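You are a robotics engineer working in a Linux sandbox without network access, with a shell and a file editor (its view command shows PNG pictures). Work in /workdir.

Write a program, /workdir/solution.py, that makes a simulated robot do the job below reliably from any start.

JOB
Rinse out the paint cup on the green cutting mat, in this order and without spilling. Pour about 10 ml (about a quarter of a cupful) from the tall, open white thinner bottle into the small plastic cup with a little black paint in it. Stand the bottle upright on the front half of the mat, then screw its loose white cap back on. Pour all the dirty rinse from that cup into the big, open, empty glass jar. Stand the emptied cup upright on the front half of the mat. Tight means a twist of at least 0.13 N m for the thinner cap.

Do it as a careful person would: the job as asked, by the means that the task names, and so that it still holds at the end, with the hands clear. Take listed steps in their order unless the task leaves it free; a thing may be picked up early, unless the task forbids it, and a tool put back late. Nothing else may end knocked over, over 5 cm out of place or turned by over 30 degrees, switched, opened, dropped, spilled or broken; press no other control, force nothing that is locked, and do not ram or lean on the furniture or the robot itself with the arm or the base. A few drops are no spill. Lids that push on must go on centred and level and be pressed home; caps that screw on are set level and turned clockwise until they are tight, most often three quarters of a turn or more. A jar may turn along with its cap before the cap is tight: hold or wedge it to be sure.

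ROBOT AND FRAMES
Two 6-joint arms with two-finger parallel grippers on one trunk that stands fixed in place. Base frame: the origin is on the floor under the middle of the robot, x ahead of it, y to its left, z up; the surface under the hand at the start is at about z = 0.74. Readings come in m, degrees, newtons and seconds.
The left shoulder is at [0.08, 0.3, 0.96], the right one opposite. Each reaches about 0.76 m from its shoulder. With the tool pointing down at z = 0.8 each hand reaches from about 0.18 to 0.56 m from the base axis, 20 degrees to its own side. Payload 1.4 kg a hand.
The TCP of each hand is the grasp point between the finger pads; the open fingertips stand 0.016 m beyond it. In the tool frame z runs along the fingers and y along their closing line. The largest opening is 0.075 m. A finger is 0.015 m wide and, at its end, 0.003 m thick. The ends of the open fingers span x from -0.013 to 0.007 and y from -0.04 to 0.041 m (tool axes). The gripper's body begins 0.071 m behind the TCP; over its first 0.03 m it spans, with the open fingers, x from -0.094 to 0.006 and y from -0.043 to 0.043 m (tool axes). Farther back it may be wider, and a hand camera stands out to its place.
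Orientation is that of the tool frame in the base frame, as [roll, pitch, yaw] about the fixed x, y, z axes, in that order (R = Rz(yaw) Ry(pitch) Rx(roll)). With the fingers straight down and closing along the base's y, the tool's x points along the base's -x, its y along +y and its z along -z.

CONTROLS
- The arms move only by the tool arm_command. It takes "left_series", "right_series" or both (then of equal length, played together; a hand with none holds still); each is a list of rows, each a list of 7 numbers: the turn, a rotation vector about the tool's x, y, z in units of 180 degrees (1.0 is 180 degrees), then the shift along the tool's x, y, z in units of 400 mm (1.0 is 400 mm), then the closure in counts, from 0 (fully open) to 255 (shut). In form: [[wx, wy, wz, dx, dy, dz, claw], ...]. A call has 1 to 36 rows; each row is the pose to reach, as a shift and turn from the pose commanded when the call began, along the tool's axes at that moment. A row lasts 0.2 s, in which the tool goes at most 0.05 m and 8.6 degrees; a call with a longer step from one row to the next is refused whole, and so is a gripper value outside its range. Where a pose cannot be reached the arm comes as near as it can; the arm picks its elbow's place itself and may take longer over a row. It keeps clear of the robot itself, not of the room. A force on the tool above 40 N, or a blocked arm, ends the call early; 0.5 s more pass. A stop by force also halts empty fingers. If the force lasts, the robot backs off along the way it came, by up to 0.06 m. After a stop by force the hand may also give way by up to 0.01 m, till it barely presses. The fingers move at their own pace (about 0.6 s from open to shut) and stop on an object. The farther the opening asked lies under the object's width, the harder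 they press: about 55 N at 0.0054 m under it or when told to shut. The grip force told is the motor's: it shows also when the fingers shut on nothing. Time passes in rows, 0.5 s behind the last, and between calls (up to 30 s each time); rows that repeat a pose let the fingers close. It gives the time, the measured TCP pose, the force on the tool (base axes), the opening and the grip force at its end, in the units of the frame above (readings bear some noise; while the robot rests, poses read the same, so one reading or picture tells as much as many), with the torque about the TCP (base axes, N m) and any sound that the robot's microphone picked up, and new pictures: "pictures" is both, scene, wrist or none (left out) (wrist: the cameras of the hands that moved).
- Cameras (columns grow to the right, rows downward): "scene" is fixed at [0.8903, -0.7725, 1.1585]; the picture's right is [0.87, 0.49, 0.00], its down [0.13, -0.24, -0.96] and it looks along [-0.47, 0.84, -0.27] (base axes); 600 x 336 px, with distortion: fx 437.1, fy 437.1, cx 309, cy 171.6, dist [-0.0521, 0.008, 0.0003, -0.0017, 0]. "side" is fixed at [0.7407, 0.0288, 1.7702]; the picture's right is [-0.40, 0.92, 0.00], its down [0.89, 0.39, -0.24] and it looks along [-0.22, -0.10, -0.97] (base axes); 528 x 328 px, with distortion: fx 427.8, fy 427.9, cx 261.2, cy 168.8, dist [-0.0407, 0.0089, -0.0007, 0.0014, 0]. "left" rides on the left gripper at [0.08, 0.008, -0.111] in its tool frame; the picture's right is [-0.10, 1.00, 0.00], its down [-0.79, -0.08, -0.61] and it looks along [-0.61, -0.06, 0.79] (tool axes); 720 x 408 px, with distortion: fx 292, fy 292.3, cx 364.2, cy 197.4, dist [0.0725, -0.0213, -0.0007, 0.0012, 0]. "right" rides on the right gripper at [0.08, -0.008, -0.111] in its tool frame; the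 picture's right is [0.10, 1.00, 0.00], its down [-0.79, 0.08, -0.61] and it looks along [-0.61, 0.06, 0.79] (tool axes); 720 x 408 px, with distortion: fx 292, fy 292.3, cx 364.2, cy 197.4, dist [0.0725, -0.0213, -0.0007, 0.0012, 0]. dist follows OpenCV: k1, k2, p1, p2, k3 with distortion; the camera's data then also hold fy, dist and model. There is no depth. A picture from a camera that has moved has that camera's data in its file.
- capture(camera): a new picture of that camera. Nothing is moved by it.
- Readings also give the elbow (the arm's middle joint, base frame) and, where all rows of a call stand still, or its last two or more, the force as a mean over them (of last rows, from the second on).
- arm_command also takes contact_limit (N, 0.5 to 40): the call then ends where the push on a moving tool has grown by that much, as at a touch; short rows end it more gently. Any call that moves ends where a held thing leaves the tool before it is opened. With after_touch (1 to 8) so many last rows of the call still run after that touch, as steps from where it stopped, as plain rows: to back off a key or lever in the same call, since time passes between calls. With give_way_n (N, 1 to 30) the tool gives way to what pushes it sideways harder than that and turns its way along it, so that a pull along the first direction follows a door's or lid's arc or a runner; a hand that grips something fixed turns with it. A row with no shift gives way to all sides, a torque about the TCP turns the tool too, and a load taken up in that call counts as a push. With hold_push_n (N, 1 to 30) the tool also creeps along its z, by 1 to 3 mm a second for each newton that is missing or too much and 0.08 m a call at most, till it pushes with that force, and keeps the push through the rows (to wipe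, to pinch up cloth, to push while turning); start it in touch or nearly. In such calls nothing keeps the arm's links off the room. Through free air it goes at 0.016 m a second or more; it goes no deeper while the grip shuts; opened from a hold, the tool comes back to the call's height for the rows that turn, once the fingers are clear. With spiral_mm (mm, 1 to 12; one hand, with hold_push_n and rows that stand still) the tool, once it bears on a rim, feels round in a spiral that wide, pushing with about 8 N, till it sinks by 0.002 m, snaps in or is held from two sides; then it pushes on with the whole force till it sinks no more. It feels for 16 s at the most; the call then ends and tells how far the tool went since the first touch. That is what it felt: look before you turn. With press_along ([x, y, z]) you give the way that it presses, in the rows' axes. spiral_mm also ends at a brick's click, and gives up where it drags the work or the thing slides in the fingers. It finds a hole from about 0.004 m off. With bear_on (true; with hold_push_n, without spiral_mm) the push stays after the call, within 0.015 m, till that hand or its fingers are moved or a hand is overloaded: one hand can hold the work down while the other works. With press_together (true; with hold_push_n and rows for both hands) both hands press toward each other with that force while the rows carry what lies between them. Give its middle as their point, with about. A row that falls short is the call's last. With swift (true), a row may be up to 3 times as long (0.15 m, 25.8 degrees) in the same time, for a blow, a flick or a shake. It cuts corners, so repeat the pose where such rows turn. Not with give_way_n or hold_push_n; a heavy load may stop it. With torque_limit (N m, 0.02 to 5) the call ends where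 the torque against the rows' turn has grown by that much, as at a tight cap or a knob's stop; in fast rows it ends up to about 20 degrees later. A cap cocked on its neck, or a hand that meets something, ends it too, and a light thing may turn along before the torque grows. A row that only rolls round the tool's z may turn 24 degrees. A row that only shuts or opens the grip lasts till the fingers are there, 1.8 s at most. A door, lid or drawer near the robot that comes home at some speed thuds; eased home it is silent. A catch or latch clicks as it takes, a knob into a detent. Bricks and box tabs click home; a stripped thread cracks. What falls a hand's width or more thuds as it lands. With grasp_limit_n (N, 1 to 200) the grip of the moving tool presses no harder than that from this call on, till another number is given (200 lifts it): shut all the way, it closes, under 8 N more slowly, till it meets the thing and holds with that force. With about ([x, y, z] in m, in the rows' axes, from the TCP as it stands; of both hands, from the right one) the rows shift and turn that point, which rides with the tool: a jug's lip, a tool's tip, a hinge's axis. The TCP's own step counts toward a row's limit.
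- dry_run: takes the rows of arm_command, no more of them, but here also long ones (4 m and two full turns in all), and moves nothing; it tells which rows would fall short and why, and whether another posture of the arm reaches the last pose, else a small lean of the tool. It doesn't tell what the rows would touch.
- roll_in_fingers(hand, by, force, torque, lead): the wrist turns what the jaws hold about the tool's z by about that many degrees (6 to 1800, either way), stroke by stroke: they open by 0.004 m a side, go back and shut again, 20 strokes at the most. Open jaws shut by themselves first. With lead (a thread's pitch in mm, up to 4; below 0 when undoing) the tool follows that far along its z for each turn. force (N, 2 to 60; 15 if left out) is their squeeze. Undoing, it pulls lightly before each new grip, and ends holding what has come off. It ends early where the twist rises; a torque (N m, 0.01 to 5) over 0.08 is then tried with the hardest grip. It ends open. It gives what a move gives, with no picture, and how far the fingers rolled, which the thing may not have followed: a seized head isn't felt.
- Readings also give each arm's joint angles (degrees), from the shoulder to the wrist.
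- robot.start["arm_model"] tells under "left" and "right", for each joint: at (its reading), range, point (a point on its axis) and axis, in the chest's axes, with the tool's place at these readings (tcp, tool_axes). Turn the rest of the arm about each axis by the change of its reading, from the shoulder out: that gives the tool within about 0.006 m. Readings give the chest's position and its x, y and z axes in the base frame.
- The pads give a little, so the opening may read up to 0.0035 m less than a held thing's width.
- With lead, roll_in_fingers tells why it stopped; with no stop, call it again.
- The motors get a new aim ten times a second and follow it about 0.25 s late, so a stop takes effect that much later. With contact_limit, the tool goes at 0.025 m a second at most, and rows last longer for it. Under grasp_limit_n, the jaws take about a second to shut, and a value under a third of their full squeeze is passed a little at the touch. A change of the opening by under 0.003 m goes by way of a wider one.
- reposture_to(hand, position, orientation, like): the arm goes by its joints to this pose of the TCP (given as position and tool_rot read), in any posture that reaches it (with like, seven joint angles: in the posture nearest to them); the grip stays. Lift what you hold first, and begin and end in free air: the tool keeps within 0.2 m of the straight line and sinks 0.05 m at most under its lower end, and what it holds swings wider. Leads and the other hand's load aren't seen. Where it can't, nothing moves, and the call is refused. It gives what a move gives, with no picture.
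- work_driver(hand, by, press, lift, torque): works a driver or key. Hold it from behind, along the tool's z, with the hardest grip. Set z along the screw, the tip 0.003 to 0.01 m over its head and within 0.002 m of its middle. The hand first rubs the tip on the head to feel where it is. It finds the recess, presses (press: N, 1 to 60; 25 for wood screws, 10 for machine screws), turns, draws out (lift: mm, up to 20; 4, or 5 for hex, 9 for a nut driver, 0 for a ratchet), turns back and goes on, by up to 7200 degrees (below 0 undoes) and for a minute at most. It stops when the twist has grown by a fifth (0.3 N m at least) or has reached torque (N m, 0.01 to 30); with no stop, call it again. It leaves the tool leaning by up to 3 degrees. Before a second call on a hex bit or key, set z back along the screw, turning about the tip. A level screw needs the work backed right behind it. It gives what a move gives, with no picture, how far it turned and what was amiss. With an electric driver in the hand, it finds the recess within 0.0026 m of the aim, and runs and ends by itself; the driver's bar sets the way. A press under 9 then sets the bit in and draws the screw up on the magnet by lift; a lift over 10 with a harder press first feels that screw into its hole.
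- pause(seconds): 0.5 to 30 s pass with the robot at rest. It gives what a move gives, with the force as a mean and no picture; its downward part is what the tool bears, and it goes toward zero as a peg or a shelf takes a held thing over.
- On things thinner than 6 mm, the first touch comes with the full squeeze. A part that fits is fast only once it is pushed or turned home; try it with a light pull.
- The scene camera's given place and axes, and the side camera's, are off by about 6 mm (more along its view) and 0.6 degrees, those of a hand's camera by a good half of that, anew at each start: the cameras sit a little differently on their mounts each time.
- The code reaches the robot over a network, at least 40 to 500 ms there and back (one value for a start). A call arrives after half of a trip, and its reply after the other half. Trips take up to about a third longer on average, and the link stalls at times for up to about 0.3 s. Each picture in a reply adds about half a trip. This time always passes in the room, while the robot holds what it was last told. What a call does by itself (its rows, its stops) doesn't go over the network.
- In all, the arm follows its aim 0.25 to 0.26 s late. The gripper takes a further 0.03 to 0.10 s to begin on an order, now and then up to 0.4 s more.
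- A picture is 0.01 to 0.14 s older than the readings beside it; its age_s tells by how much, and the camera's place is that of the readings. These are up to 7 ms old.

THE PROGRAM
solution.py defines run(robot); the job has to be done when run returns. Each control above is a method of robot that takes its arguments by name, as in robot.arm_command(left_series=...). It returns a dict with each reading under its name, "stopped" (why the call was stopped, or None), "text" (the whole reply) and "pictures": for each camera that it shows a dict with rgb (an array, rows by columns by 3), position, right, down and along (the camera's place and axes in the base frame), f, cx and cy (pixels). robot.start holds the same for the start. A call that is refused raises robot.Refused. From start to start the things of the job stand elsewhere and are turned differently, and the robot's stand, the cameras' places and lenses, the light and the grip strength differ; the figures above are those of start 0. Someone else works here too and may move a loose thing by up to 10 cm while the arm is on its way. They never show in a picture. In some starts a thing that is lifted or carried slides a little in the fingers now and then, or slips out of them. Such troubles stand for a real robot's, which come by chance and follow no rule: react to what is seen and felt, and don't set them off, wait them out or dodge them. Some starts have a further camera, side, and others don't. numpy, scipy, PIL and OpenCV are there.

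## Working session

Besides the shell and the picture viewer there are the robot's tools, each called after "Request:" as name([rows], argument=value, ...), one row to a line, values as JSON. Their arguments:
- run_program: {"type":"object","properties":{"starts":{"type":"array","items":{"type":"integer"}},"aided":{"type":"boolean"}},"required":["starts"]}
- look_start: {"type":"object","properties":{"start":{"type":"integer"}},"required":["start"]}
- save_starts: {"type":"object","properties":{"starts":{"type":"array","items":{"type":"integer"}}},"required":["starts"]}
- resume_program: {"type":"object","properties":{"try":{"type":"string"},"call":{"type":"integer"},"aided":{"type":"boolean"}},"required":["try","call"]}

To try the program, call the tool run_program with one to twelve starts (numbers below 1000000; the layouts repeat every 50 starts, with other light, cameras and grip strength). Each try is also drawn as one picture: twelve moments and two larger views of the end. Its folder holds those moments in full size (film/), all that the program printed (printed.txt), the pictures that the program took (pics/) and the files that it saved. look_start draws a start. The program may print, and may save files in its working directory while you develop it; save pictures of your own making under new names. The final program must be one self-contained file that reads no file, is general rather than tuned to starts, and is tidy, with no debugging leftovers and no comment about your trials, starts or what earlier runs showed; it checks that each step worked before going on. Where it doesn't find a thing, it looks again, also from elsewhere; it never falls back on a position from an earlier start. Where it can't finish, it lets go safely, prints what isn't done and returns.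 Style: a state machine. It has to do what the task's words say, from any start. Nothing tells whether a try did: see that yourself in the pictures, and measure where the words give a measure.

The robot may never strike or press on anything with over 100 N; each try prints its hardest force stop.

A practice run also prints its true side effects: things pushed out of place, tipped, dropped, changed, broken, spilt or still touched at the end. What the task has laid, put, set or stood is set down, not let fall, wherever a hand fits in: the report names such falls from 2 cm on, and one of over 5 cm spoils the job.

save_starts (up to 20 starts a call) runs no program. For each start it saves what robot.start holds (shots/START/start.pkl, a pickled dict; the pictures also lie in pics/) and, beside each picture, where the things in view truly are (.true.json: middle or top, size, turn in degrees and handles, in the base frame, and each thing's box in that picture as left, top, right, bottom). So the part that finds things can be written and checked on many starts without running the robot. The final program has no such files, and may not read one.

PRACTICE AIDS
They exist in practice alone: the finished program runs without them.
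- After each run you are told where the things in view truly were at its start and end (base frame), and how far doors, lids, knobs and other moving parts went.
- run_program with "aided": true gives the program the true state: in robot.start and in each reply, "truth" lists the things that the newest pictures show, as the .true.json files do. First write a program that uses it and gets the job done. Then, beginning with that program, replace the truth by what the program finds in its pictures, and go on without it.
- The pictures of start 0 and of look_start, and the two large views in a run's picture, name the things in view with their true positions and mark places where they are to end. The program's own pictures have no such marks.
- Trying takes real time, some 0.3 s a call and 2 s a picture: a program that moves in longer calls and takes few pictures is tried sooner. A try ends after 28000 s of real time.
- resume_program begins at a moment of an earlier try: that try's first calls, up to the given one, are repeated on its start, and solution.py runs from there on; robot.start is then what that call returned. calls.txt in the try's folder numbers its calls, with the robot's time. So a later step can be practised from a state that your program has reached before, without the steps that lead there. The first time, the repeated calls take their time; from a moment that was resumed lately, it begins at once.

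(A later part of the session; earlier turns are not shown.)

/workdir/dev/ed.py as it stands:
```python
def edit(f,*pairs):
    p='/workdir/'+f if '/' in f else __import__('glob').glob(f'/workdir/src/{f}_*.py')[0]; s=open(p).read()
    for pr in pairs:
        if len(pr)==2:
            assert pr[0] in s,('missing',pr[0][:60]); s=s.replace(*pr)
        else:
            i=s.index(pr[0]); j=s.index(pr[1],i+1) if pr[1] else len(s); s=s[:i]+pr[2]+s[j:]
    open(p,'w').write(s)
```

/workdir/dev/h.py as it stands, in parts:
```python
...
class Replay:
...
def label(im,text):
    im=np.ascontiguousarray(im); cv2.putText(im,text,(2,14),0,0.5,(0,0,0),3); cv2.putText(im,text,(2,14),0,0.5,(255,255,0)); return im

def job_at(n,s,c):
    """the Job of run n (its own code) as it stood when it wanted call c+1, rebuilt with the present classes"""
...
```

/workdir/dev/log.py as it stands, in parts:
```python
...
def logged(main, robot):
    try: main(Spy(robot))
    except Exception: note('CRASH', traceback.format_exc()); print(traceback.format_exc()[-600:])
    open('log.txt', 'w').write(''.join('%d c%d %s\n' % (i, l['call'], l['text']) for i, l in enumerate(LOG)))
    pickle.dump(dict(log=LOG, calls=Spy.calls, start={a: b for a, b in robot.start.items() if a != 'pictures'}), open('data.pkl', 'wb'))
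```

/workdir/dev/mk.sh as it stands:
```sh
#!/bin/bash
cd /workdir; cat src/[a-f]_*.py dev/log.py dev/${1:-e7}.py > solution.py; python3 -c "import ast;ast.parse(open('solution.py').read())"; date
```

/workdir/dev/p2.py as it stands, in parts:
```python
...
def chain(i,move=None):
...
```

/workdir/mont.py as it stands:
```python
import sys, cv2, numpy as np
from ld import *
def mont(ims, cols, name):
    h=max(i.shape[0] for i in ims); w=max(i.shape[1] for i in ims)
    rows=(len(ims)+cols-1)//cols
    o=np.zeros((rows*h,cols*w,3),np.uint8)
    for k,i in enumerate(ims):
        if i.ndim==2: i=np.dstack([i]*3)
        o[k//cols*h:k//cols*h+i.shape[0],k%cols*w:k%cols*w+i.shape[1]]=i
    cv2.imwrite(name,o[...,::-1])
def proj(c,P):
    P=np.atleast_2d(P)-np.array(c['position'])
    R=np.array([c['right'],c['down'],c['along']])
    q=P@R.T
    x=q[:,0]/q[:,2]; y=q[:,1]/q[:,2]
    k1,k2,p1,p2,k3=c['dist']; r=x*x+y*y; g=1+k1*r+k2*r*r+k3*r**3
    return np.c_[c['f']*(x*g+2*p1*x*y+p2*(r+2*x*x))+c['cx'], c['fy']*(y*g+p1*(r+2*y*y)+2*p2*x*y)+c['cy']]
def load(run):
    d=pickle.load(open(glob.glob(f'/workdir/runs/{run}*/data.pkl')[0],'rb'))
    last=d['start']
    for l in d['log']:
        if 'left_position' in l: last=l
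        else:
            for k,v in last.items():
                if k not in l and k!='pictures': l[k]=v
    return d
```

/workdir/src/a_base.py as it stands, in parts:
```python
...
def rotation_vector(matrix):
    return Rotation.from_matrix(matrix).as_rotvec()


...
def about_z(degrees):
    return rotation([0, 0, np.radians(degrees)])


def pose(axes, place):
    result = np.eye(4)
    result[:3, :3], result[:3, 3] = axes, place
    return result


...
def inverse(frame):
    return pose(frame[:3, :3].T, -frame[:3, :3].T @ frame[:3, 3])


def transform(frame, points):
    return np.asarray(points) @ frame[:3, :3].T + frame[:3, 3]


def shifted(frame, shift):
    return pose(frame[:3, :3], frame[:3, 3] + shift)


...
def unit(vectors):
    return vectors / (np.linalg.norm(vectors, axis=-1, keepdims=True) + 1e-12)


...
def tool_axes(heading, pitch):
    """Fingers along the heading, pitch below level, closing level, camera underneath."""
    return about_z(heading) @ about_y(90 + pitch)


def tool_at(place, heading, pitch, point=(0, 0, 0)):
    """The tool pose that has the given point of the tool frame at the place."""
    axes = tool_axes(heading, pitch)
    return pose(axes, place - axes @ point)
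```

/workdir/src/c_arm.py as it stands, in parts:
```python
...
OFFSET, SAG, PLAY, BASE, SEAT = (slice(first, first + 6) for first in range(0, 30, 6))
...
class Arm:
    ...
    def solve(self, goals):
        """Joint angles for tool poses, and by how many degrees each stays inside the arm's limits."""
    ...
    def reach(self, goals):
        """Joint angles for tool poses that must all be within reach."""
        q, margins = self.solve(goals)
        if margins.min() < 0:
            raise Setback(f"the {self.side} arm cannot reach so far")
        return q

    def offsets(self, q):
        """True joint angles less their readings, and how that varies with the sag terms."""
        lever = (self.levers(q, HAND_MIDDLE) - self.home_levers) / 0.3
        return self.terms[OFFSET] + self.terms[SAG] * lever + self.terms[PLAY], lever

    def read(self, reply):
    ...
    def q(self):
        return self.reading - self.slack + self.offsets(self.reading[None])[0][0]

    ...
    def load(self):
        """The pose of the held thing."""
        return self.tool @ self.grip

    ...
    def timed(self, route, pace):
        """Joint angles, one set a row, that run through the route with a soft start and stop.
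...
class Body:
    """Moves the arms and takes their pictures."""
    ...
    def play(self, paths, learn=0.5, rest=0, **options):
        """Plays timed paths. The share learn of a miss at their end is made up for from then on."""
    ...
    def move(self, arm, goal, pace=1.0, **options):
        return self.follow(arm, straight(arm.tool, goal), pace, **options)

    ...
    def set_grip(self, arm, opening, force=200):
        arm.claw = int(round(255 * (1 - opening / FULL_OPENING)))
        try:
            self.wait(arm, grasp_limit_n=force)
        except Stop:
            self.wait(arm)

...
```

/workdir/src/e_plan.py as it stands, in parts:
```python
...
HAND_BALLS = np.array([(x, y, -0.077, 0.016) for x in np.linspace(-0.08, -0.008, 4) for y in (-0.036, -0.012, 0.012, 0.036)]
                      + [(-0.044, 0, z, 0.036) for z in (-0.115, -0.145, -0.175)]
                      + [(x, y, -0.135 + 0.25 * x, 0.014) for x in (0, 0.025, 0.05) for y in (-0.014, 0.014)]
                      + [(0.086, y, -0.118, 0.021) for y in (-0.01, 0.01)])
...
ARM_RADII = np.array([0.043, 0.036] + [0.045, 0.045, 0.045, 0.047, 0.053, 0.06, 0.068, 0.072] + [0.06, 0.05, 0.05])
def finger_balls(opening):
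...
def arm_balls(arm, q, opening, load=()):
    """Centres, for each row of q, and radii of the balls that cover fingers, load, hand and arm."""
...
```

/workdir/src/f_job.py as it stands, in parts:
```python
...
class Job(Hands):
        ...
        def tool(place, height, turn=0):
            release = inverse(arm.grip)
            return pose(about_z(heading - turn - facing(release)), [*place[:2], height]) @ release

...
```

```bash
cd /workdir/dev && cat > n7.py <<'E'
from h import *
import sys
def arms_of(n,s):
    r=Replay(n,s); b=Body(r)
    for a in b.arms: a.terms[:]=0
    return b,r.calls
def part(i,n):
    k=i-(n-len(ARM_RADII))
    if k>=0: return f'arm{k}'
    k+=len(HAND_BALLS)
    return 'finger' if k<0 else 'palm' if k<16 else 'motor' if k<19 else 'boom' if k<25 else 'cam'
def gap(b,r,top=3):
    for a in b.arms: a.read(r)
    B=[arm_balls(a,a.reading[None],a.opening) for a in b.arms]
    D=np.linalg.norm(B[0][0][0][:,None]-B[1][0][0][None],axis=-1)-B[0][1][:,None]-B[1][1][None]; n=len(B[0][1]); out={}
    for f in np.argsort(D.ravel())[:400]:
        i,k=np.unravel_index(f,D.shape); out.setdefault((part(i,n),part(k,n)),round(D[i,k]*1000))
    return list(out.items())[:top]
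if __name__=='__main__':
  for n,s,cs in [(18,138,(112,116)),(18,105,(69,)),(18,144,(29,45,64)),(17,7,(43,))]:
    b,calls=arms_of(n,s)
    for c in cs: print(n,s,c,gap(b,calls[c-1][2],4))
  b,calls=arms_of(18,138)
  for c in (115,116,117,118):
    m,k,r=calls[c-1]; print(c,[l for l in r['text'].split('\n') if not l.startswith(('left_','right_','chest'))],r['left_position'],r['left_force'], np.round(np.array(k.get('left_series',[[0]*7]))[:6,3:6]*400,1).tolist())
E
python3 n7.py; tail -32 ../runs/018_start138/log.txt | head -14 | cut -c1-150
```

```text
18 138 112 [(('palm', 'finger'), 19), (('arm0', 'cam'), 24), (('finger', 'finger'), 26), (('motor', 'cam'), 45)]
18 138 116 [(('arm0', 'finger'), 31), (('motor', 'finger'), 45), (('arm0', 'palm'), 63), (('arm1', 'finger'), 68)]
18 105 69 [(('arm0', 'finger'), 18), (('motor', 'finger'), 32), (('arm1', 'finger'), 39), (('arm2', 'finger'), 45)]
18 144 29 [(('arm0', 'finger'), 35), (('arm0', 'palm'), 51), (('motor', 'finger'), 52), (('palm', 'finger'), 56)]
18 144 45 [(('arm0', 'finger'), 48), (('palm', 'finger'), 58), (('motor', 'finger'), 62), (('arm0', 'palm'), 70)]
18 144 64 [(('arm0', 'finger'), 29), (('palm', 'finger'), 34), (('finger', 'finger'), 39), (('motor', 'finger'), 41)]
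17 7 43 [(('finger', 'arm0'), 3), (('palm', 'arm0'), 15), (('finger', 'palm'), 26), (('finger', 'finger'), 34)]
115 ['time: 296.1', "left joints allow a turn about the tool's z of: [150.0, -90.0]"] [0.4383, -0.2002, 0.8295] [3.6, -5.5, -3.2] [[-10.4, 0.5, -1.9], [-10.1, -0.2, -8.5], [-9.2, -0.6, -18.2], [-8.2, -0.9, -28.4], [-7.3, -1.3, -38.5], [-6.3, -1.7, -48.7]]
116 ['time: 299.3', 'left hand out of reach, approached as far as the arm can: row 5 (row 5: the arm would meet the other arm; short by 0.009 m and 0.0 degrees)', "left joints allow a turn about the tool's z of: [0.0, -90.0]"] [0.4416, -0.1967, 0.9591] [2.6, -3.6, -1.8] [[-8.7, 0.7, -1.0], [-36.5, -1.3, -6.2], [-70.8, -0.0, -13.9], [-104.9, 1.4, -21.7], [-138.9, 2.8, -29.5], [-162.9, 15.7, -25.0]]
117 ['time: 300.7', 'left hand out of reach, approached as far as the arm can: row 1 (row 1: the arm would meet the other arm; short by 0.017 m and 1.0 degrees)', "left joints allow a turn about the tool's z of: [0.0, -90.0]"] [0.4413, -0.197, 0.9592] [0.2, -0.3, -2.5] [[-16.4, -1.6, -3.3], [-38.5, -0.9, -9.0], [-46.6, 23.3, 5.4], [-55.3, 52.1, 21.4], [-63.0, 82.4, 34.7], [-69.8, 114.0, 45.3]]
118 ['time: 302.0', 'left hand out of reach, approached as far as the arm can: row 1 (row 1: the arm would meet the other arm; short by 0.017 m and 1.0 degrees)', "left joints allow a turn about the tool's z of: [0.0, -90.0]"] [0.4414, -0.197, 0.9593] [0.9, -1.2, -2.0] [[-16.9, -1.4, -3.0], [-39.0, -0.8, -8.7], [-47.0, 23.5, 5.7], [-55.7, 52.3, 21.7], [-63.4, 82.6, 35.1], [-70.2, 114.2, 45.8]]
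86 c106 steer [-2.2 -0.9] 178.84 3.10
87 c107 steer [-2.2 -0.9] 178.83 5.20
88 c108 steer [0.5 1.2] 176.45 2.10
89 c109 steer [0.5 1.2] 172.29 1.40
90 c109 felt [-2.1 -2.7 172.3]
91 c111 grip cap 0.48 29.40 [-0.44 0.41 0.68 -0.63 0.54 0.38] [0.48 0.47]
92 c111 seat [-2.2 -1.0 169.5] 1.02 [4.6 -0.4 4.6]
93 c112 stop the right arm fel
94 c112 stroke 13.63 [-2.0 -0.6 179.8] 0.08 -0.13
95 c112 SETBACK the right arm fell short
96 c112 STATE recover 45.11
97 c116 SETBACK the left arm fell short
98 c116 STATE recover 46.49
99 c117 SETBACK the left arm fell short
```

```bash
cd /workdir/dev && cat > e9.py <<'E'
def probe(robot):
    b=Body(robot); L,R=b.arms; rng=np.random.default_rng(1); out=[]
    for a in b.arms: a.terms[:]=0
    def gap(ql):
        A=arm_balls(L,ql,0.075); B=arm_balls(R,R.reading[None],R.opening)
        return np.array([(np.linalg.norm(c[:,None]-B[0][0][None],axis=-1)-A[1][:,None]-B[1][None]).min() for c in A[0]])
    for place,heading,pitch,opening in (((0.42,-0.05,0.27),30,50,0.075),((0.45,0.0,0.28),60,15,0.075),((0.40,-0.08,0.26),10,80,0.03)):
        b.move(R,shifted(R.tool,(0,0,max(0,0.3-R.tool[2,3])))); b.move(R,tool_at(np.array(place),heading,pitch)); b.set_grip(R,opening)
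        start=L.chain(L.command[None],True)[0][0]; n=0
        while n<170:
            B=arm_balls(R,R.reading[None],R.opening)[0][0]; aim=B[rng.choice([0,20,-30,-22,-20,-14,-13,-13,-11,-8,-4])]
            away=unit(rng.normal(size=3)*(0.7,0.4,0.7)+(0,1,0))
            axes=tool_axes(rng.uniform(-90,20),rng.uniform(5,90))@about_z(rng.uniform(-90,90)*(rng.random()<0.6))
            pt=np.array([[0,0,0],[-0.044,0,-0.1],[-0.1,0,-0.17],[0.08,0,-0.11],[-0.044,0,-0.24]])[rng.integers(5)]
            ds=np.arange(0.3,0.02,-0.004); T=np.array([pose(axes,aim+d*away-axes@pt) for d in ds]); q,m=L.solve(T); g=gap(q)
            if not (g<-0.02).any(): continue
            k=int(np.argmax(g<-0.02))
            if k<30 or m[k-30:k].min()<2 or gap(np.linspace(L.reading,q[k-30],10)).min()<0.06: continue
            steps=inverse(start)@T[k-30:k]
            rows=[[*map(float, rotation_vector(s[:3,:3])/np.pi),*map(float,s[:3,3]/0.4),0] for s in steps]
            try: r=robot.dry_run(left_series=rows)
            except robot.Refused as e: r=dict(text='REFUSED '+str(e))
            out.append(dict(ql=q[k-30:k],qr=R.reading.copy(),opening=R.opening,gap=g[k-30:k],text=r['text'],keys=list(r))); n+=1
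    pickle.dump(out,open('probe.pkl','wb')); print(out[0]['text'][:700],out[0]['keys'])
def run(robot): logged(probe, robot)
E
./mk.sh e9
```

```text
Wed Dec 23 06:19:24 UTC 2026
```

Request:
run_program(starts=[8])

```text
start 8: the program ran to its end; ended at 0 s after 0 calls; force stops 0; side effects: none; picture: runs/019_start8/film.png
truly, at the start (base frame, m): thinner bottle middle [0.586, -0.002, 0.831], turned -54.0 degrees; paint cup middle [0.468, 0.126, 0.761], turned 71.0 degrees; green cutting mat top [0.49, -0.1, 0.742], turned -90.0 degrees; waste jar middle [0.407, -0.123, 0.788], turned -91.0 degrees; spare airbrush middle [0.498, -0.418, 0.82], turned 162.0 degrees; spare airbrush middle [0.466, 0.452, 0.829], turned -68.0 degrees; spare airbrush holder middle [0.467, 0.438, 0.793], turned -90.0 degrees; spare airbrush middle [0.545, -0.418, 0.82], turned 162.0 degrees; bottle cap middle [0.572, 0.414, 0.868], turned -90.0 degrees; pipette middle [0.485, -0.143, 0.746], turned 88.0 degrees; cotton wad middle [0.575, -0.256, 0.75]; water bottle middle [0.572, 0.414, 0.807], turned -90.0 degrees; spare airbrush middle [0.596, -0.418, 0.82], turned 162.0 degrees; airbrush cup lid middle [0.414, 0.098, 0.745], turned -90.0 degrees; paint cap middle [0.627, -0.361, 0.788], turned -142.0 degrees; bottle cap middle [0.6, 0.465, 0.908], turned -82.0 degrees
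truly, at the end (base frame, m): thinner bottle middle [0.586, -0.002, 0.831], turned -54.0 degrees; paint cup middle [0.468, 0.126, 0.761], turned 71.0 degrees; green cutting mat top [0.49, -0.1, 0.742], turned -90.0 degrees; waste jar middle [0.407, -0.123, 0.788], turned -91.0 degrees; spare airbrush middle [0.498, -0.418, 0.82], turned 162.0 degrees; spare airbrush middle [0.466, 0.452, 0.829], turned -68.0 degrees; spare airbrush holder middle [0.467, 0.438, 0.793], turned -90.0 degrees; spare airbrush middle [0.545, -0.418, 0.82], turned 162.0 degrees; bottle cap middle [0.572, 0.414, 0.868], turned -90.0 degrees; pipette middle [0.485, -0.143, 0.746], turned 88.0 degrees; cotton wad middle [0.575, -0.256, 0.75]; water bottle middle [0.572, 0.414, 0.807], turned -90.0 degrees; spare airbrush middle [0.596, -0.418, 0.82], turned 162.0 degrees; airbrush cup lid middle [0.414, 0.098, 0.745], turned -90.0 degrees; paint cap middle [0.627, -0.361, 0.788], turned -142.0 degrees; bottle cap middle [0.6, 0.465, 0.908], turned -82.0 degrees
,pitch)); b.set_grip(R,opening)
    ~~~~~~^^^^^^^^^^^^^^^^^^^^^^^^^^^^^^^^^^^^^^^^^^^^^^^^
  File "solution.py", line 813, in move
    return self.follow(arm, straight(arm.tool, goal), pace, **options)
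           ~~~~~~~~~~~^^^^^^^^^^^^^^^^^^^^^^^^^^^^^^^^^^^^^^^^^^^^^^^^
  File "solution.py", line 810, in follow
    return self.play({arm: arm.timed(arm.reach(poses), pace)}, **options)
                                     ~~~~~~~~~^^^^^^^
  File "solution.py", line 615, in reach
    raise Setback(f"the {self.side} arm cannot reach so far")
<run_path>.Setback: the right arm cannot reach so far
```

```bash
cd /workdir/dev && python3 - <<'E'
from ed import *
edit('dev/e9.py',("b.move(R,shifted(R.tool,(0,0,max(0,0.3-R.tool[2,3])))); b.move(R,tool_at(np.array(place),heading,pitch));","b.play({R:R.timed(R.reach(tool_at(np.array(place),heading,pitch)),1)});"),
("(((0.42,-0.05,0.27),30,50,0.075),((0.45,0.0,0.28),60,15,0.075),((0.40,-0.08,0.26),10,80,0.03))","(((0.42,-0.08,0.24),30,45,0.075),((0.45,0.0,0.27),60,15,0.075),((0.40,-0.08,0.2),10,65,0.03))"))
from h import *
b=Body(Replay(18,110)); R=b.right
for place,heading,pitch,o in (((0.42,-0.08,0.24),30,45,0.075),((0.45,0.0,0.27),60,15,0.075),((0.40,-0.08,0.2),10,65,0.03)): print(R.solve(tool_at(np.array(place),heading,pitch))[1])
print(np.degrees(R.limits))
E
./mk.sh e9
```

```text
[64.97278366]
[56.38657203]
[41.15338113]
[[-148.  -88.    2.  -88.    2. -118.]
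 [ 173.  118.  175.   88.  178.  118.]]
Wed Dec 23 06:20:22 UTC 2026
```

Request:
run_program(starts=[7])

```text
start 7: the program ran to its end; ended at 200 s after 516 calls; force stops 0; side effects: none; picture: runs/020_start7/film.png
truly, at the start (base frame, m): thinner bottle middle [0.702, -0.059, 0.831], turned 108.0 degrees; paint cup middle [0.57, 0.061, 0.761], turned 62.0 degrees; green cutting mat top [0.59, -0.15, 0.742], turned -90.0 degrees; waste jar middle [0.499, -0.17, 0.788], turned -38.0 degrees; spare airbrush middle [0.566, 0.402, 0.829], turned -68.0 degrees; spare airbrush holder middle [0.567, 0.388, 0.793], turned -90.0 degrees; pipette bulb middle [0.583, -0.252, 0.754], slid to -0.0 (shut 0.0, open 0.005); pipette middle [0.585, -0.193, 0.746], turned 88.0 degrees; spare airbrush middle [0.598, -0.468, 0.82], turned 162.0 degrees; bottle cap middle [0.672, 0.364, 0.868], turned -90.0 degrees; water bottle middle [0.672, 0.364, 0.807], turned -90.0 degrees; spare airbrush middle [0.645, -0.468, 0.82], turned 162.0 degrees; cotton wad middle [0.675, -0.306, 0.75]; airbrush cup lid middle [0.514, 0.048, 0.745], turned -90.0 degrees; thinner cap middle [0.64, -0.14, 0.75], turned -90.0 degrees; bottle cap middle [0.7, 0.415, 0.908], turned -82.0 degrees
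truly, at the end (base frame, m): thinner bottle middle [0.702, -0.059, 0.831], turned 108.0 degrees; paint cup middle [0.57, 0.061, 0.761], turned 62.0 degrees; green cutting mat top [0.59, -0.15, 0.742], turned -90.0 degrees; waste jar middle [0.499, -0.17, 0.788], turned -38.0 degrees; spare airbrush middle [0.566, 0.402, 0.829], turned -68.0 degrees; spare airbrush holder middle [0.567, 0.388, 0.793], turned -90.0 degrees; thinner cup middle [0.576, -0.055, 0.761], turned -130.0 degrees; airbrush cup lid middle [0.514, 0.048, 0.745], turned -90.0 degrees; bottle cap middle [0.672, 0.364, 0.868], turned -90.0 degrees; pipette middle [0.585, -0.193, 0.746], turned 88.0 degrees; water bottle middle [0.672, 0.364, 0.807], turned -90.0 degrees; thinner cap middle [0.64, -0.14, 0.75], turned -90.0 degrees; pipette bulb middle [0.583, -0.252, 0.754], slid to -0.0 (shut 0.0, open 0.005); bottle cap middle [0.7, 0.415, 0.908], turned -82.0 degrees; acrylic thinner bottle middle [0.7, 0.415, 0.827], turned -82.0 degrees; cutting mat middle [0.687, -0.136, 0.741], turned -90.0 degrees
truly, parts that move: pipette bulb slides from 0 (shut) to 5 (open) mm: -0 at the start, -0 to -0 on the way, -0 at the end; beige stick's clip lever turns from 0 (shut) to 20 (open) degrees: -0 at the start, -0 to -0 on the way, -0 at the end
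left hand would fall short: row 23, 24, 25, 26, 27, 28, 29, 30 (row 23: the arm would meet the other arm; short by 0.004 m and 0.0 degrees; no clear posture reaches the last pose from here; it does with the tool turned by [-13.0, -8.0, 0.0] degrees about the base axes) ['stopped', 'text', 'left hand would fall short', 'pictures']
```

```bash
cd /workdir/dev && cat > n8.py <<'E'
from h import *
import re
from scipy.optimize import least_squares
P=pickle.load(open('/workdir/runs/020_start7/probe.pkl','rb')); b=Body(Replay(20,7)); L,R=b.arms
for a in b.arms: a.terms[:]=0
QL,QR,G,O=[],[],[],[]; none=first=0
for p in P:
    m=re.search(r'\(row (\d+): the arm would meet the other arm',p['text'])
    if not m: none+=1; continue
    k=int(m.group(1))-1
    if k==0: first+=1; continue
    QL.append((p['ql'][k]+p['ql'][k-1])/2); QR.append(p['qr']); G.append(p['gap'][k-1:k+1].mean()); O.append(p['opening'])
QL,QR,G,O=map(np.array,(QL,QR,G,O))
if __name__=='__main__':
  print(len(G),none,first,np.percentile(G*1000,[0,5,25,50,75,95,100]).round())
  from n7 import part
  C={}
  for ql,qr,g,o in zip(QL,QR,G,O):
    B=[arm_balls(L,ql[None],0.075),arm_balls(R,qr[None],o)]
    D=np.linalg.norm(B[0][0][0][:,None]-B[1][0][0][None],axis=-1)-B[0][1][:,None]-B[1][1][None]; n=len(B[0][1]); i,k=np.unravel_index(D.argmin(),D.shape)
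    C.setdefault(tuple(sorted((part(i,n),part(k,n)))),[]).append(g*1000)
  for k,v in sorted(C.items()): print(k,len(v),np.percentile(v,[0,50,100]).round())
  print([p['text'][:150] for p in P if 'other arm' not in p['text']][:3])
E
python3 n8.py
```

```text
377 133 0 [-18. -15.  -6.   3.  14.  40.  47.]
('arm0', 'arm0') 10 [-17.   6.  24.]
('arm0', 'arm2') 8 [ 0.  3. 26.]
('arm0', 'boom') 1 [24. 24. 24.]
('arm0', 'cam') 2 [-8.  8. 23.]
('arm0', 'finger') 148 [-18.  -0.  47.]
('arm0', 'motor') 2 [-11.  -8.  -6.]
('arm0', 'palm') 22 [-15.   5.  36.]
('arm1', 'finger') 13 [-6.  4. 22.]
('arm2', 'cam') 1 [-15. -15. -15.]
('arm2', 'finger') 53 [-1.  5. 35.]
('arm2', 'palm') 8 [-5.  6. 25.]
('arm3', 'finger') 11 [-1.  5.  9.]
('arm4', 'finger') 6 [-17.  -3.   2.]
('boom', 'finger') 7 [-11.  -4.  20.]
('cam', 'cam') 1 [18. 18. 18.]
('cam', 'finger') 2 [23. 29. 34.]
('cam', 'motor') 1 [-16. -16. -16.]
('finger', 'finger') 24 [-17.  -8.  45.]
('finger', 'motor') 14 [-17.  -9.  10.]
('finger', 'palm') 41 [-18.   3.  42.]
('motor', 'palm') 1 [-8. -8. -8.]
('palm', 'palm') 1 [4. 4. 4.]
['every row is in reach', 'every row is in reach', 'every row is in reach']
```

```bash
cd /workdir/dev && cat > n9.py <<'E'
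from n8 import *
from n7 import part
k=0
for p in P:
    m=re.search(r'\(row (\d+): the arm would meet the other arm',p['text'])
    if m and p['gap'][int(m.group(1))-1]>0.025 and k<14:
        k+=1; print(round(p['gap'][int(m.group(1))-1]*1000),p['text'][28:].split(';')[0].replace(', ',',').split('(')[0],p['text'].split(';')[1])
# where, in each tool frame, lies the nearest part of the other arm?
import matplotlib; matplotlib.use('Agg')
E
python3 n9.py 2>&1 | tail -20
```

```text
33 row 15,16,17,18,19,20,21,22,23,24,25,26,27,28,29,30   short by 0.005 m and 0.0 degrees
38 row 8,9,10,11,12,13,14,15,16,17,18,19,20,21,22,23,24,25,26,27,28,29,30   short by 0.005 m and 0.0 degrees
36 row 14,15,16,17,18,19,20,21,22,23,24,25,26,27,28,29,30   short by 0.006 m and 0.0 degrees
40 row 10,11,12,13,14,15,16,17,18,19,20,21,22,23,24,25,26,27,28,29,30   short by 0.005 m and 0.0 degrees
37 row 15,16,17,18,19,20,21,22,23,24,25,26,27,28,29,30   short by 0.007 m and 0.0 degrees
38 row 15,16,17,18,19,20,21,22,23,24,25,26,27,28,29,30   short by 0.007 m and 0.0 degrees
37 row 13,14,15,16,17,18,19,20,21,22,23,24,25,26,27,28,29,30   short by 0.007 m and 0.0 degrees
27 row 16,17,18,19,20,21,22,23,24,25,26,27,28,29,30   short by 0.005 m and 0.0 degrees
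26 row 11,12,13,14,15,16,17,18,19,20,21,22,23,24,25,26,27,28,29,30   short by 0.007 m and 0.0 degrees
43 row 11,12,13,14,15,16,17,18,19,20,21,22,23,24,25,26,27,28,29,30   short by 0.004 m and 0.0 degrees
35 row 15,16,17,18,19,20,21,22,23,24,25,26,27,28,29,30   short by 0.005 m and 0.0 degrees
40 row 10,11,12,13,14,15,16,17,18,19,20,21,22,23,24,25,26,27,28,29,30   short by 0.007 m and 0.0 degrees
40 row 15,16,17,18,19,20,21,22,23,24,25,26,27,28,29,30   short by 0.005 m and 0.0 degrees
37 row 14,15,16,17,18,19,20,21,22,23,24,25,26,27,28,29,30   short by 0.003 m and 0.0 degrees
Traceback (most recent call last):
  File "/workdir/dev/n9.py", line 9, in <module>
    import matplotlib; matplotlib.use('Agg')
    ^^^^^^^^^^^^^^^^^
ModuleNotFoundError: No module named 'matplotlib'
```

```bash
cd /workdir/dev && cat > n9.py <<'E'
from n8 import *
def frames(a,q):
    t,s,p=a.chain(q); ax=s[:,3:].transpose(0,2,1); F={}
    F['tool']=t
    def fr(x,y,o):
        T=np.tile(np.eye(4),(len(q),1,1)); T[:,:3,0]=x; T[:,:3,1]=y; T[:,:3,2]=np.cross(x,y); T[:,:3,3]=o; return T
    F['l4']=fr(ax[:,4],ax[:,3],p[:,3])
    F['fore']=fr(unit(p[:,2]-p[:,3]),ax[:,3],p[:,3])
    return F
NQ=np.array([p['ql'][-1] for p in P if 'other arm' not in p['text']]); NR=np.array([p['qr'] for p in P if 'other arm' not in p['text']]); NO=np.array([p['opening'] for p in P if 'other arm' not in p['text']])
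FL,FR=frames(L,np.vstack([QL,NQ])),frames(R,np.vstack([QR,NR])); OO=np.r_[O,NO]; nb=len(QL)
def seg(p1,q1,p2,q2):
    d1,d2,r=q1-p1,q2-p2,p1-p2; a=(d1*d1).sum(-1)+1e-9; e=(d2*d2).sum(-1)+1e-9; f=(d2*r).sum(-1); c=(d1*r).sum(-1); bb=(d1*d2).sum(-1)
    s=np.clip((bb*f-c*e)/(a*e-bb*bb+1e-14),0,1); t=np.clip((bb*s+f)/e,0,1); s=np.clip((bb*t-c)/a,0,1)
    return np.linalg.norm(p1+d1*s[...,None]-p2-d2*t[...,None],axis=-1)
KINDS=['finger','tool','tool','tool','l4','fore']
X0=np.array([[-0.01,0.005,0,-0.045,0.005,-0.06,0.03],[-0.044,0,-0.08,-0.044,0,-0.12,0.04],[0.08,0,-0.11,0.08,0,-0.12,0.02],[-0.044,0,-0.13,-0.044,0,-0.18,0.03],[0,0,0.02,-0.06,0,0.07,0.035],[0,0,0,0.2,0,0,0.045]])
def caps(F,X,o):
    A,B,Rr=[],[],[]
    for kd,x in zip(KINDS,X):
        T=F['tool' if kd=='finger' else kd]
        for sd in ((-1,1) if kd=='finger' else (1,)):
            ends=[]
            for e in (x[:3],x[3:6]):
                l=np.tile(e,(len(T),1))
                if kd=='finger': l[:,1]=sd*(e[1]+o/2)
                ends.append(np.einsum('nij,nj->ni',T[:,:3,:3],l)+T[:,:3,3])
            A.append(ends[0]); B.append(ends[1]); Rr.append(x[6])
    return np.stack(A,1),np.stack(B,1),np.array(Rr)
def dist(X):
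    a,b_,r=caps(FL,X,0.075); c,d,s=caps(FR,X,OO)
    return seg(a[:,:,None],b_[:,:,None],c[:,None],d[:,None])-r[:,None]-s[None]
def res(x):
    g=dist(x.reshape(-1,7)).min((1,2)); g[nb:]=np.minimum(g[nb:],0); return np.r_[g,0.01*(x-X0.ravel())]
if __name__=='__main__':
  rng=np.random.default_rng(0); best=None
  for k in range(14):
    r=least_squares(res,(X0+rng.normal(size=X0.shape)*0.012*(k>0)).ravel(),loss='soft_l1',f_scale=0.003,max_nfev=60)
    if best is None or r.cost<best.cost: best=r
    print(round(r.cost*1e4,1),end=' ')
  X=best.x.reshape(-1,7); print(); 
  for kd,x in zip(KINDS,X): print(kd,(x*1000).round())
  print(np.percentile(best.fun[:nb]*1000,[0,5,25,50,75,95,100]).round(1),(best.fun[nb:len(OO)]*1000).min())
  D=dist(X)[:nb]; print(np.bincount(D.reshape(nb,-1).argmin(1),minlength=49).reshape(7,7))
E
time python3 n9.py
```

```text
47.9 79.7 61.0 42.1 63.9 51.6 55.9 43.1 60.4 44.7 40.4 38.5 58.1 41.6 
finger [ 42.  36.  17. -52.  39. -52.   5.]
tool [ -83.  -88. -120. -112.   54. -127.    7.]
tool [  88. -106. -275.   25.   95.  -18.    0.]
tool [ -43.  -30. -170.  -80.   13. -185.   26.]
l4 [  43.   78.   92. -114.   51.   19.    1.]
fore [  6. -15.  46. 201.  13.  16.  43.]
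[-28.4 -10.2  -2.8   0.3   4.3  12.1  31.3] -13.579912516387633
[[ 3 13 19  6 13  7  2]
 [ 0  2  2  0  2  1  0]
 [ 3 38 10  9  3 17  1]
 [ 0  3  0  4  4  3  5]
 [ 2 67 11 15  0 12  0]
 [ 0  0  0  0  0  0  0]
 [ 0 82  6 12  0  0  0]]
real	1m43.894s
user	2m46.661s
sys	0m0.094s
```

```bash
cd /workdir/dev && cat > n10.py <<'E'
from n8 import *
from n7 import part
rows=[]
for p in P:
    m=re.search(r'\(row (\d+): the arm would meet the other arm',p['text']); k=int(m.group(1))-1 if m else 29
    ql,qr=p['ql'][k],p['qr']; B=[arm_balls(L,ql[None],0.075),arm_balls(R,qr[None],p['opening'])]
    D=np.linalg.norm(B[0][0][0][:,None]-B[1][0][0][None],axis=-1)-B[0][1][:,None]-B[1][1][None]; n=len(B[0][1]); i,j=np.unravel_index(D.argmin(),D.shape)
    TL,TR=L.chain(ql[None])[0][0],R.chain(qr[None])[0][0]; u=unit(B[1][0][0][j]-B[0][0][0][i]); a=B[0][0][0][i]+u*B[0][1][i]; c=B[1][0][0][j]-u*B[1][1][j]
    rows.append((D.min()*1000,part(i,n),part(j,n),transform(inverse(TL),c),transform(inverse(TR),a),len(rows)//170))
ims=[]
for sel,idx in (((0,1,2),3),((0,),4),((1,),4),((2,),4)):
  for ax in ((0,2),(1,2),(0,1)):
    im=np.full((330,400,3),255,np.uint8)
    def px(p): return (int(200+p[ax[0]]*1000),int((80 if ax[1]==2 else 165)-p[ax[1]]*1000))
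    for bl in np.vstack([finger_balls(0.075),HAND_BALLS]): cv2.circle(im,px(bl),max(1,int(bl[3]*1000)),(200,200,200),1)
    for r in sorted(rows,key=lambda r:r[0]):
        if r[5] in sel: cv2.circle(im,px(r[idx]),2,(255,0,0) if r[0]>28 else (255,160,0) if r[0]>15 else (0,170,0) if r[0]>-5 else (0,0,255),-1)
    ims.append(label(im,f'{"L" if idx==3 else "R"}{sel} {"xyz"[ax[0]]}{"xyz"[ax[1]]}'))
mont(ims,3,'/workdir/v/a.png')
E
rm -f ../v/a.png; python3 n10.py
```

```text
(no output)
```

View /workdir/v/a.png

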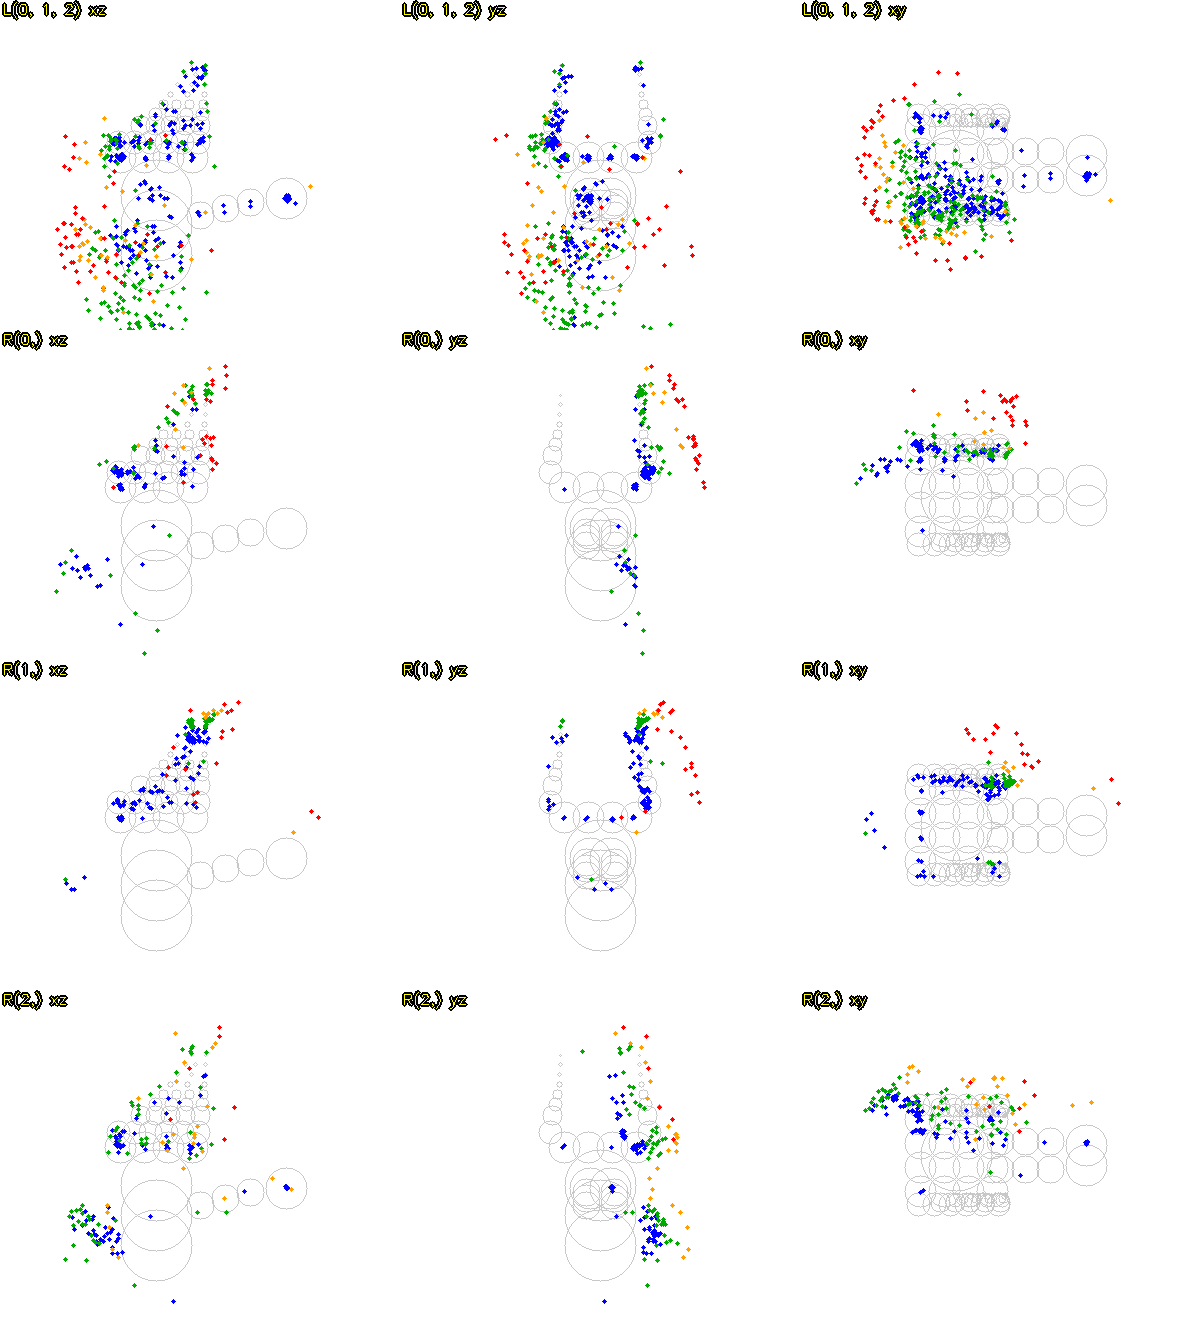

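```bash
cd /workdir/dev && python3 - <<'E'
from ed import *
edit('dev/n8.py',("b=Body(Replay(20,7)); L,R=b.arms\nfor a in b.arms: a.terms[:]=0","""b=job_at(17,7,43).body; L,R=b.arms
for p in P:
    p['ql']=p['ql']+L.offsets(p['ql'])[0]; p['qr']=p['qr']+R.offsets(p['qr'][None])[0][0]
    A=arm_balls(L,p['ql'],0.075); B=arm_balls(R,p['qr'][None],p['opening'])
    p['gap']=np.array([(np.linalg.norm(c[:,None]-B[0][0][None],axis=-1)-A[1][:,None]-B[1][None]).min() for c in A[0]])"""))
E
python3 n8.py; cat > n11.py <<'E'
from n7 import *
for n,s,cs in [(18,138,(112,116)),(18,105,(69,)),(18,144,(29,45,64)),(17,7,(43,))]:
    for c in cs:
        b=job_at(n,s,c).body
        B=[arm_balls(a,a.q[None],a.opening) for a in b.arms]
        D=np.linalg.norm(B[0][0][0][:,None]-B[1][0][0][None],axis=-1)-B[0][1][:,None]-B[1][1][None]; m=len(B[0][1]); out={}
        for f in np.argsort(D.ravel())[:1500]:
            i,k=np.unravel_index(f,D.shape); out.setdefault((part(i,m),part(k,m)),round(D[i,k]*1000))
        print(n,s,c,list(out.items())[:5],np.degrees(b.left.terms[OFFSET][3:]).round(1),np.degrees(b.right.terms[OFFSET][3:]).round(1))
E
python3 n11.py
```

```text
377 133 0 [-21. -14.  -5.   4.  18.  43.  56.]
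('arm0', 'arm0') 16 [-21.   8.  26.]
('arm0', 'arm2') 10 [-5.  0. 26.]
('arm0', 'boom') 2 [27. 28. 28.]
('arm0', 'cam') 1 [-11. -11. -11.]
('arm0', 'finger') 149 [-21.  -0.  56.]
('arm0', 'motor') 2 [-15. -12. -10.]
('arm0', 'palm') 22 [-15.   6.  39.]
('arm1', 'finger') 8 [-3.  7. 24.]
('arm2', 'finger') 57 [-6.  8. 42.]
('arm2', 'palm') 11 [-1. 19. 37.]
('arm3', 'cam') 1 [-9. -9. -9.]
('arm3', 'finger') 10 [-6.  3. 17.]
('arm4', 'finger') 4 [-11.  -4.   0.]
('boom', 'finger') 8 [-9.  4. 39.]
('cam', 'cam') 1 [21. 21. 21.]
('cam', 'finger') 1 [30. 30. 30.]
('cam', 'motor') 1 [-14. -14. -14.]
('finger', 'finger') 25 [-17.  -3.  51.]
('finger', 'motor') 15 [-19.  -6.  12.]
('finger', 'palm') 32 [-17.  12.  48.]
('motor', 'palm') 1 [-4. -4. -4.]
['every row is in reach', 'every row is in reach', 'every row is in reach']
18 138 112 [(('palm', 'finger'), 23), (('finger', 'finger'), 29), (('arm0', 'cam'), 29), (('motor', 'cam'), 51), (('palm', 'palm'), 53)] [-1.2 -1.3 -0.7] [ 1.3  2.7 -0.3]
18 138 116 [(('arm0', 'finger'), 30), (('motor', 'finger'), 45), (('arm0', 'palm'), 62), (('arm1', 'finger'), 67), (('boom', 'finger'), 71)] [-1.2 -1.3 -0.7] [ 1.3  2.7 -0.3]
18 105 69 [(('arm0', 'finger'), 24), (('motor', 'finger'), 36), (('palm', 'finger'), 41), (('finger', 'finger'), 43), (('arm1', 'finger'), 45)] [-4.1 -1.  -2.1] [ 0.7  0.8 -0.5]
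18 144 29 [(('arm0', 'finger'), 28), (('arm0', 'palm'), 44), (('motor', 'finger'), 46), (('palm', 'finger'), 48), (('arm1', 'finger'), 56)] [-0.9  0.8  2.3] [-3.1  1.3 -1.5]
18 144 45 [(('arm0', 'finger'), 41), (('palm', 'finger'), 51), (('motor', 'finger'), 56), (('arm0', 'palm'), 64), (('arm1', 'finger'), 67)] [-0.8  0.8  2.3] [-3.2  1.3 -1.5]
18 144 64 [(('arm0', 'finger'), 23), (('palm', 'finger'), 28), (('finger', 'finger'), 35), (('motor', 'finger'), 36), (('arm0', 'palm'), 43)] [-0.8  0.8  2.3] [-3.2  1.4 -1.6]
17 7 43 [(('finger', 'arm0'), 11), (('palm', 'arm0'), 22), (('finger', 'arm1'), 36), (('finger', 'finger'), 42), (('finger', 'palm'), 43)] [ 2.  -0.5  0.6] [4.4 1.9 0.8]
```

```bash
cd /workdir/dev && cat > n10.py <<'E'
from n8 import *
# vote: for a point fixed to one tool, how well does its distance from the other arm tell refusal from none?
S=[]
for p in P:
    m=re.search(r'\(row (\d+): the arm would meet the other arm',p['text']); k=int(m.group(1))-1 if m else 29
    S.append((p['ql'][k],p['qr'],p['opening'],p['gap'][k],bool(m)))
g=np.array([s[3] for s in S]); print([(i,round(s[3]*1000)) for i,s in enumerate(S) if s[3]>0.03])
from n7 import part
for i in [i for i,s in enumerate(S) if s[3]>0.04][:14]+[i for i,s in enumerate(S) if not s[4]][:8]:
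    ql,qr,o,gg,_=S[i]; TL,_,PL=L.chain(ql[None]); TR,_,PR=R.chain(qr[None]); f=lambda p:(transform(inverse(TR[0]),p)*1000).round().astype(int)
    print(i,round(gg*1000),'Ltcp',f(TL[0,:3,3]),'j6',f(PL[0,5]),'j5',f(PL[0,4]),'j4',f(PL[0,3]),'elb',f(PL[0,2]),'cam',f(transform(TL[0],[0.08,0,-0.11])),np.degrees(ql).round().astype(int))
E
python3 n10.py
```

```text
[(2, 40), (4, 40), (11, 40), (23, 44), (27, 32), (37, 41), (44, 41), (52, 34), (56, 31), (60, 49), (70, 38), (80, 44), (81, 47), (83, 43), (87, 41), (88, 32), (89, 44), (94, 45), (97, 43), (107, 38), (111, 54), (112, 41), (115, 48), (140, 44), (147, 34), (149, 35), (153, 50), (178, 42), (182, 32), (210, 38), (211, 36), (219, 41), (242, 30), (247, 44), (260, 38), (270, 42), (273, 42), (280, 41), (284, 41), (301, 34), (313, 39), (314, 39), (318, 43), (340, 37), (347, 36), (351, 43), (356, 46), (361, 32), (395, 32), (396, 33), (412, 36), (417, 37), (420, 33), (429, 33), (489, 31), (491, 32), (492, 35), (508, 31)]
4 40 Ltcp [154  47 136] j6 [ 63 105  50] j5 [ 19 100  20] j4 [ 17 174 -18] elb [ -73  325 -200] cam [120 179 134] [ 45  41 114 -15  70 -19]
23 44 Ltcp [ 82 140 140] j6 [ 14 152  20] j5 [ -6 116 -13] j4 [-35 167 -74] elb [ -83  361 -227] cam [138 128  16] [ 44  31 109  29 117  81]
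37 41 Ltcp [ 77 169 121] j6 [ 30 149  -7] j5 [  6 118 -43] j4 [-21 175 -98] elb [ -78  374 -243] cam [ 64 265  26] [ 48  27 112  24 110  -8]
44 41 Ltcp [129 115  66] j6 [ 38 153 -30] j5 [ 12 119 -62] j4 [ -22  170 -120] elb [ -75  379 -249] cam [140  90 -67] [ 50  25 110  34 101 106]
60 49 Ltcp [ 87 207  39] j6 [  3 164 -62] j5 [-26 126 -84] j4 [ -65  165 -147] elb [ -80  394 -253] cam [ 28 287 -54] [ 48  22 102  54  92  -7]
80 44 Ltcp [154 138  83] j6 [ 40 142   5] j5 [  0 117 -19] j4 [-26 173 -76] elb [ -81  364 -231] cam [119 240   0] [ 45  30 111  23  78  14]
81 47 Ltcp [ 41 199  41] j6 [-50 163 -57] j5 [-85 127 -76] j4 [-119  168 -141] elb [ -91  397 -243] cam [-21 284 -45] [ 41  22  95  60  88 -14]
83 43 Ltcp [ 80 177  34] j6 [-10 157 -69] j5 [-44 125 -94] j4 [ -77  175 -153] elb [ -83  405 -256] cam [ 21 275 -39] [ 47  19 103  47  86 -13]
87 41 Ltcp [132 146  89] j6 [ 42 145 -16] j5 [  7 119 -46] j4 [ -19  178 -100] elb [ -78  376 -245] cam [ 93 255  18] [ 48  26 113  22  88  -4]
89 44 Ltcp [120 201  86] j6 [ 24 159  -4] j5 [ -5 120 -25] j4 [-45 157 -89] elb [ -81  363 -230] cam [ 83 268 -27] [ 45  30 105  46  92  13]
94 45 Ltcp [ 83 153 113] j6 [  9 155  -4] j5 [-15 124 -39] j4 [-41 180 -96] elb [ -84  381 -242] cam [126 200  -6] [ 45  25 112  27 110  45]
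97 43 Ltcp [144 177  74] j6 [ 46 155 -21] j5 [ 18 120 -48] j4 [ -19  166 -108] elb [ -75  371 -244] cam [130 247 -41] [ 50  27 110  36  95  28]
111 54 Ltcp [ 13 215  21] j6 [-66 166 -81] j5 [-99 127 -97] j4 [-138  160 -164] elb [ -90  395 -243] cam [-72 289 -56] [ 41  22  88  72  89 -30]
112 41 Ltcp [161  80 171] j6 [ 58 111  84] j5 [22 88 52] j4 [  3 149  -3] elb [ -72  311 -181] cam [175 142  51] [ 43  46 105   8  90  50]
5 -20 Ltcp [34 30 -5] j6 [-74 114 -19] j5 [-122  124  -38] j4 [-98 198 -69] elb [-101  393 -229] cam [ 36 164  19] [ 34  24 109 -10  40  11]
13 -25 Ltcp [ 2 75 -7] j6 [-114  119  -67] j5 [-161  108  -89] j4 [-166  172 -144] elb [ -99  397 -234] cam [-16 198 -61] [36 23 86 41 63 11]
14 -21 Ltcp [-157   33  -16] j6 [-205  125 -108] j5 [-237  118 -149] j4 [-225  188 -195] elb [-103  405 -234] cam [-111   49 -143] [33 22 71 44 98 87]
16 -14 Ltcp [-112  111   18] j6 [-157   96 -112] j5 [-188   69 -146] j4 [-206  127 -204] elb [ -90  351 -207] cam [-145  213  -66] [ 39  35  52  73 103 -29]
17 -16 Ltcp [ 52 116  11] j6 [ -17  122 -109] j5 [ -36   91 -147] j4 [ -68  148 -199] elb [ -72  393 -260] cam [  99  170 -104] [ 53  22  93  49 114  51]
30 -11 Ltcp [-6 50 75] j6 [-79 122 -17] j5 [-120  126  -50] j4 [-105  199  -89] elb [ -99  402 -238] cam [ -3 185  61] [ 35  22 107   2  72 -13]
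31 -17 Ltcp [-62  41  53] j6 [-77 132 -50] j5 [-99 147 -95] j4 [ -69  225 -107] elb [ -90  426 -258] cam [ 12 154  37] [ 40  15 119 -23  99   3]
33 -22 Ltcp [-116   -2    1] j6 [-138   48 -126] j5 [-159   40 -174] j4 [-153  119 -204] elb [ -81  359 -228] cam [-35  85 -65] [ 45  31  66  34 117  20]
```

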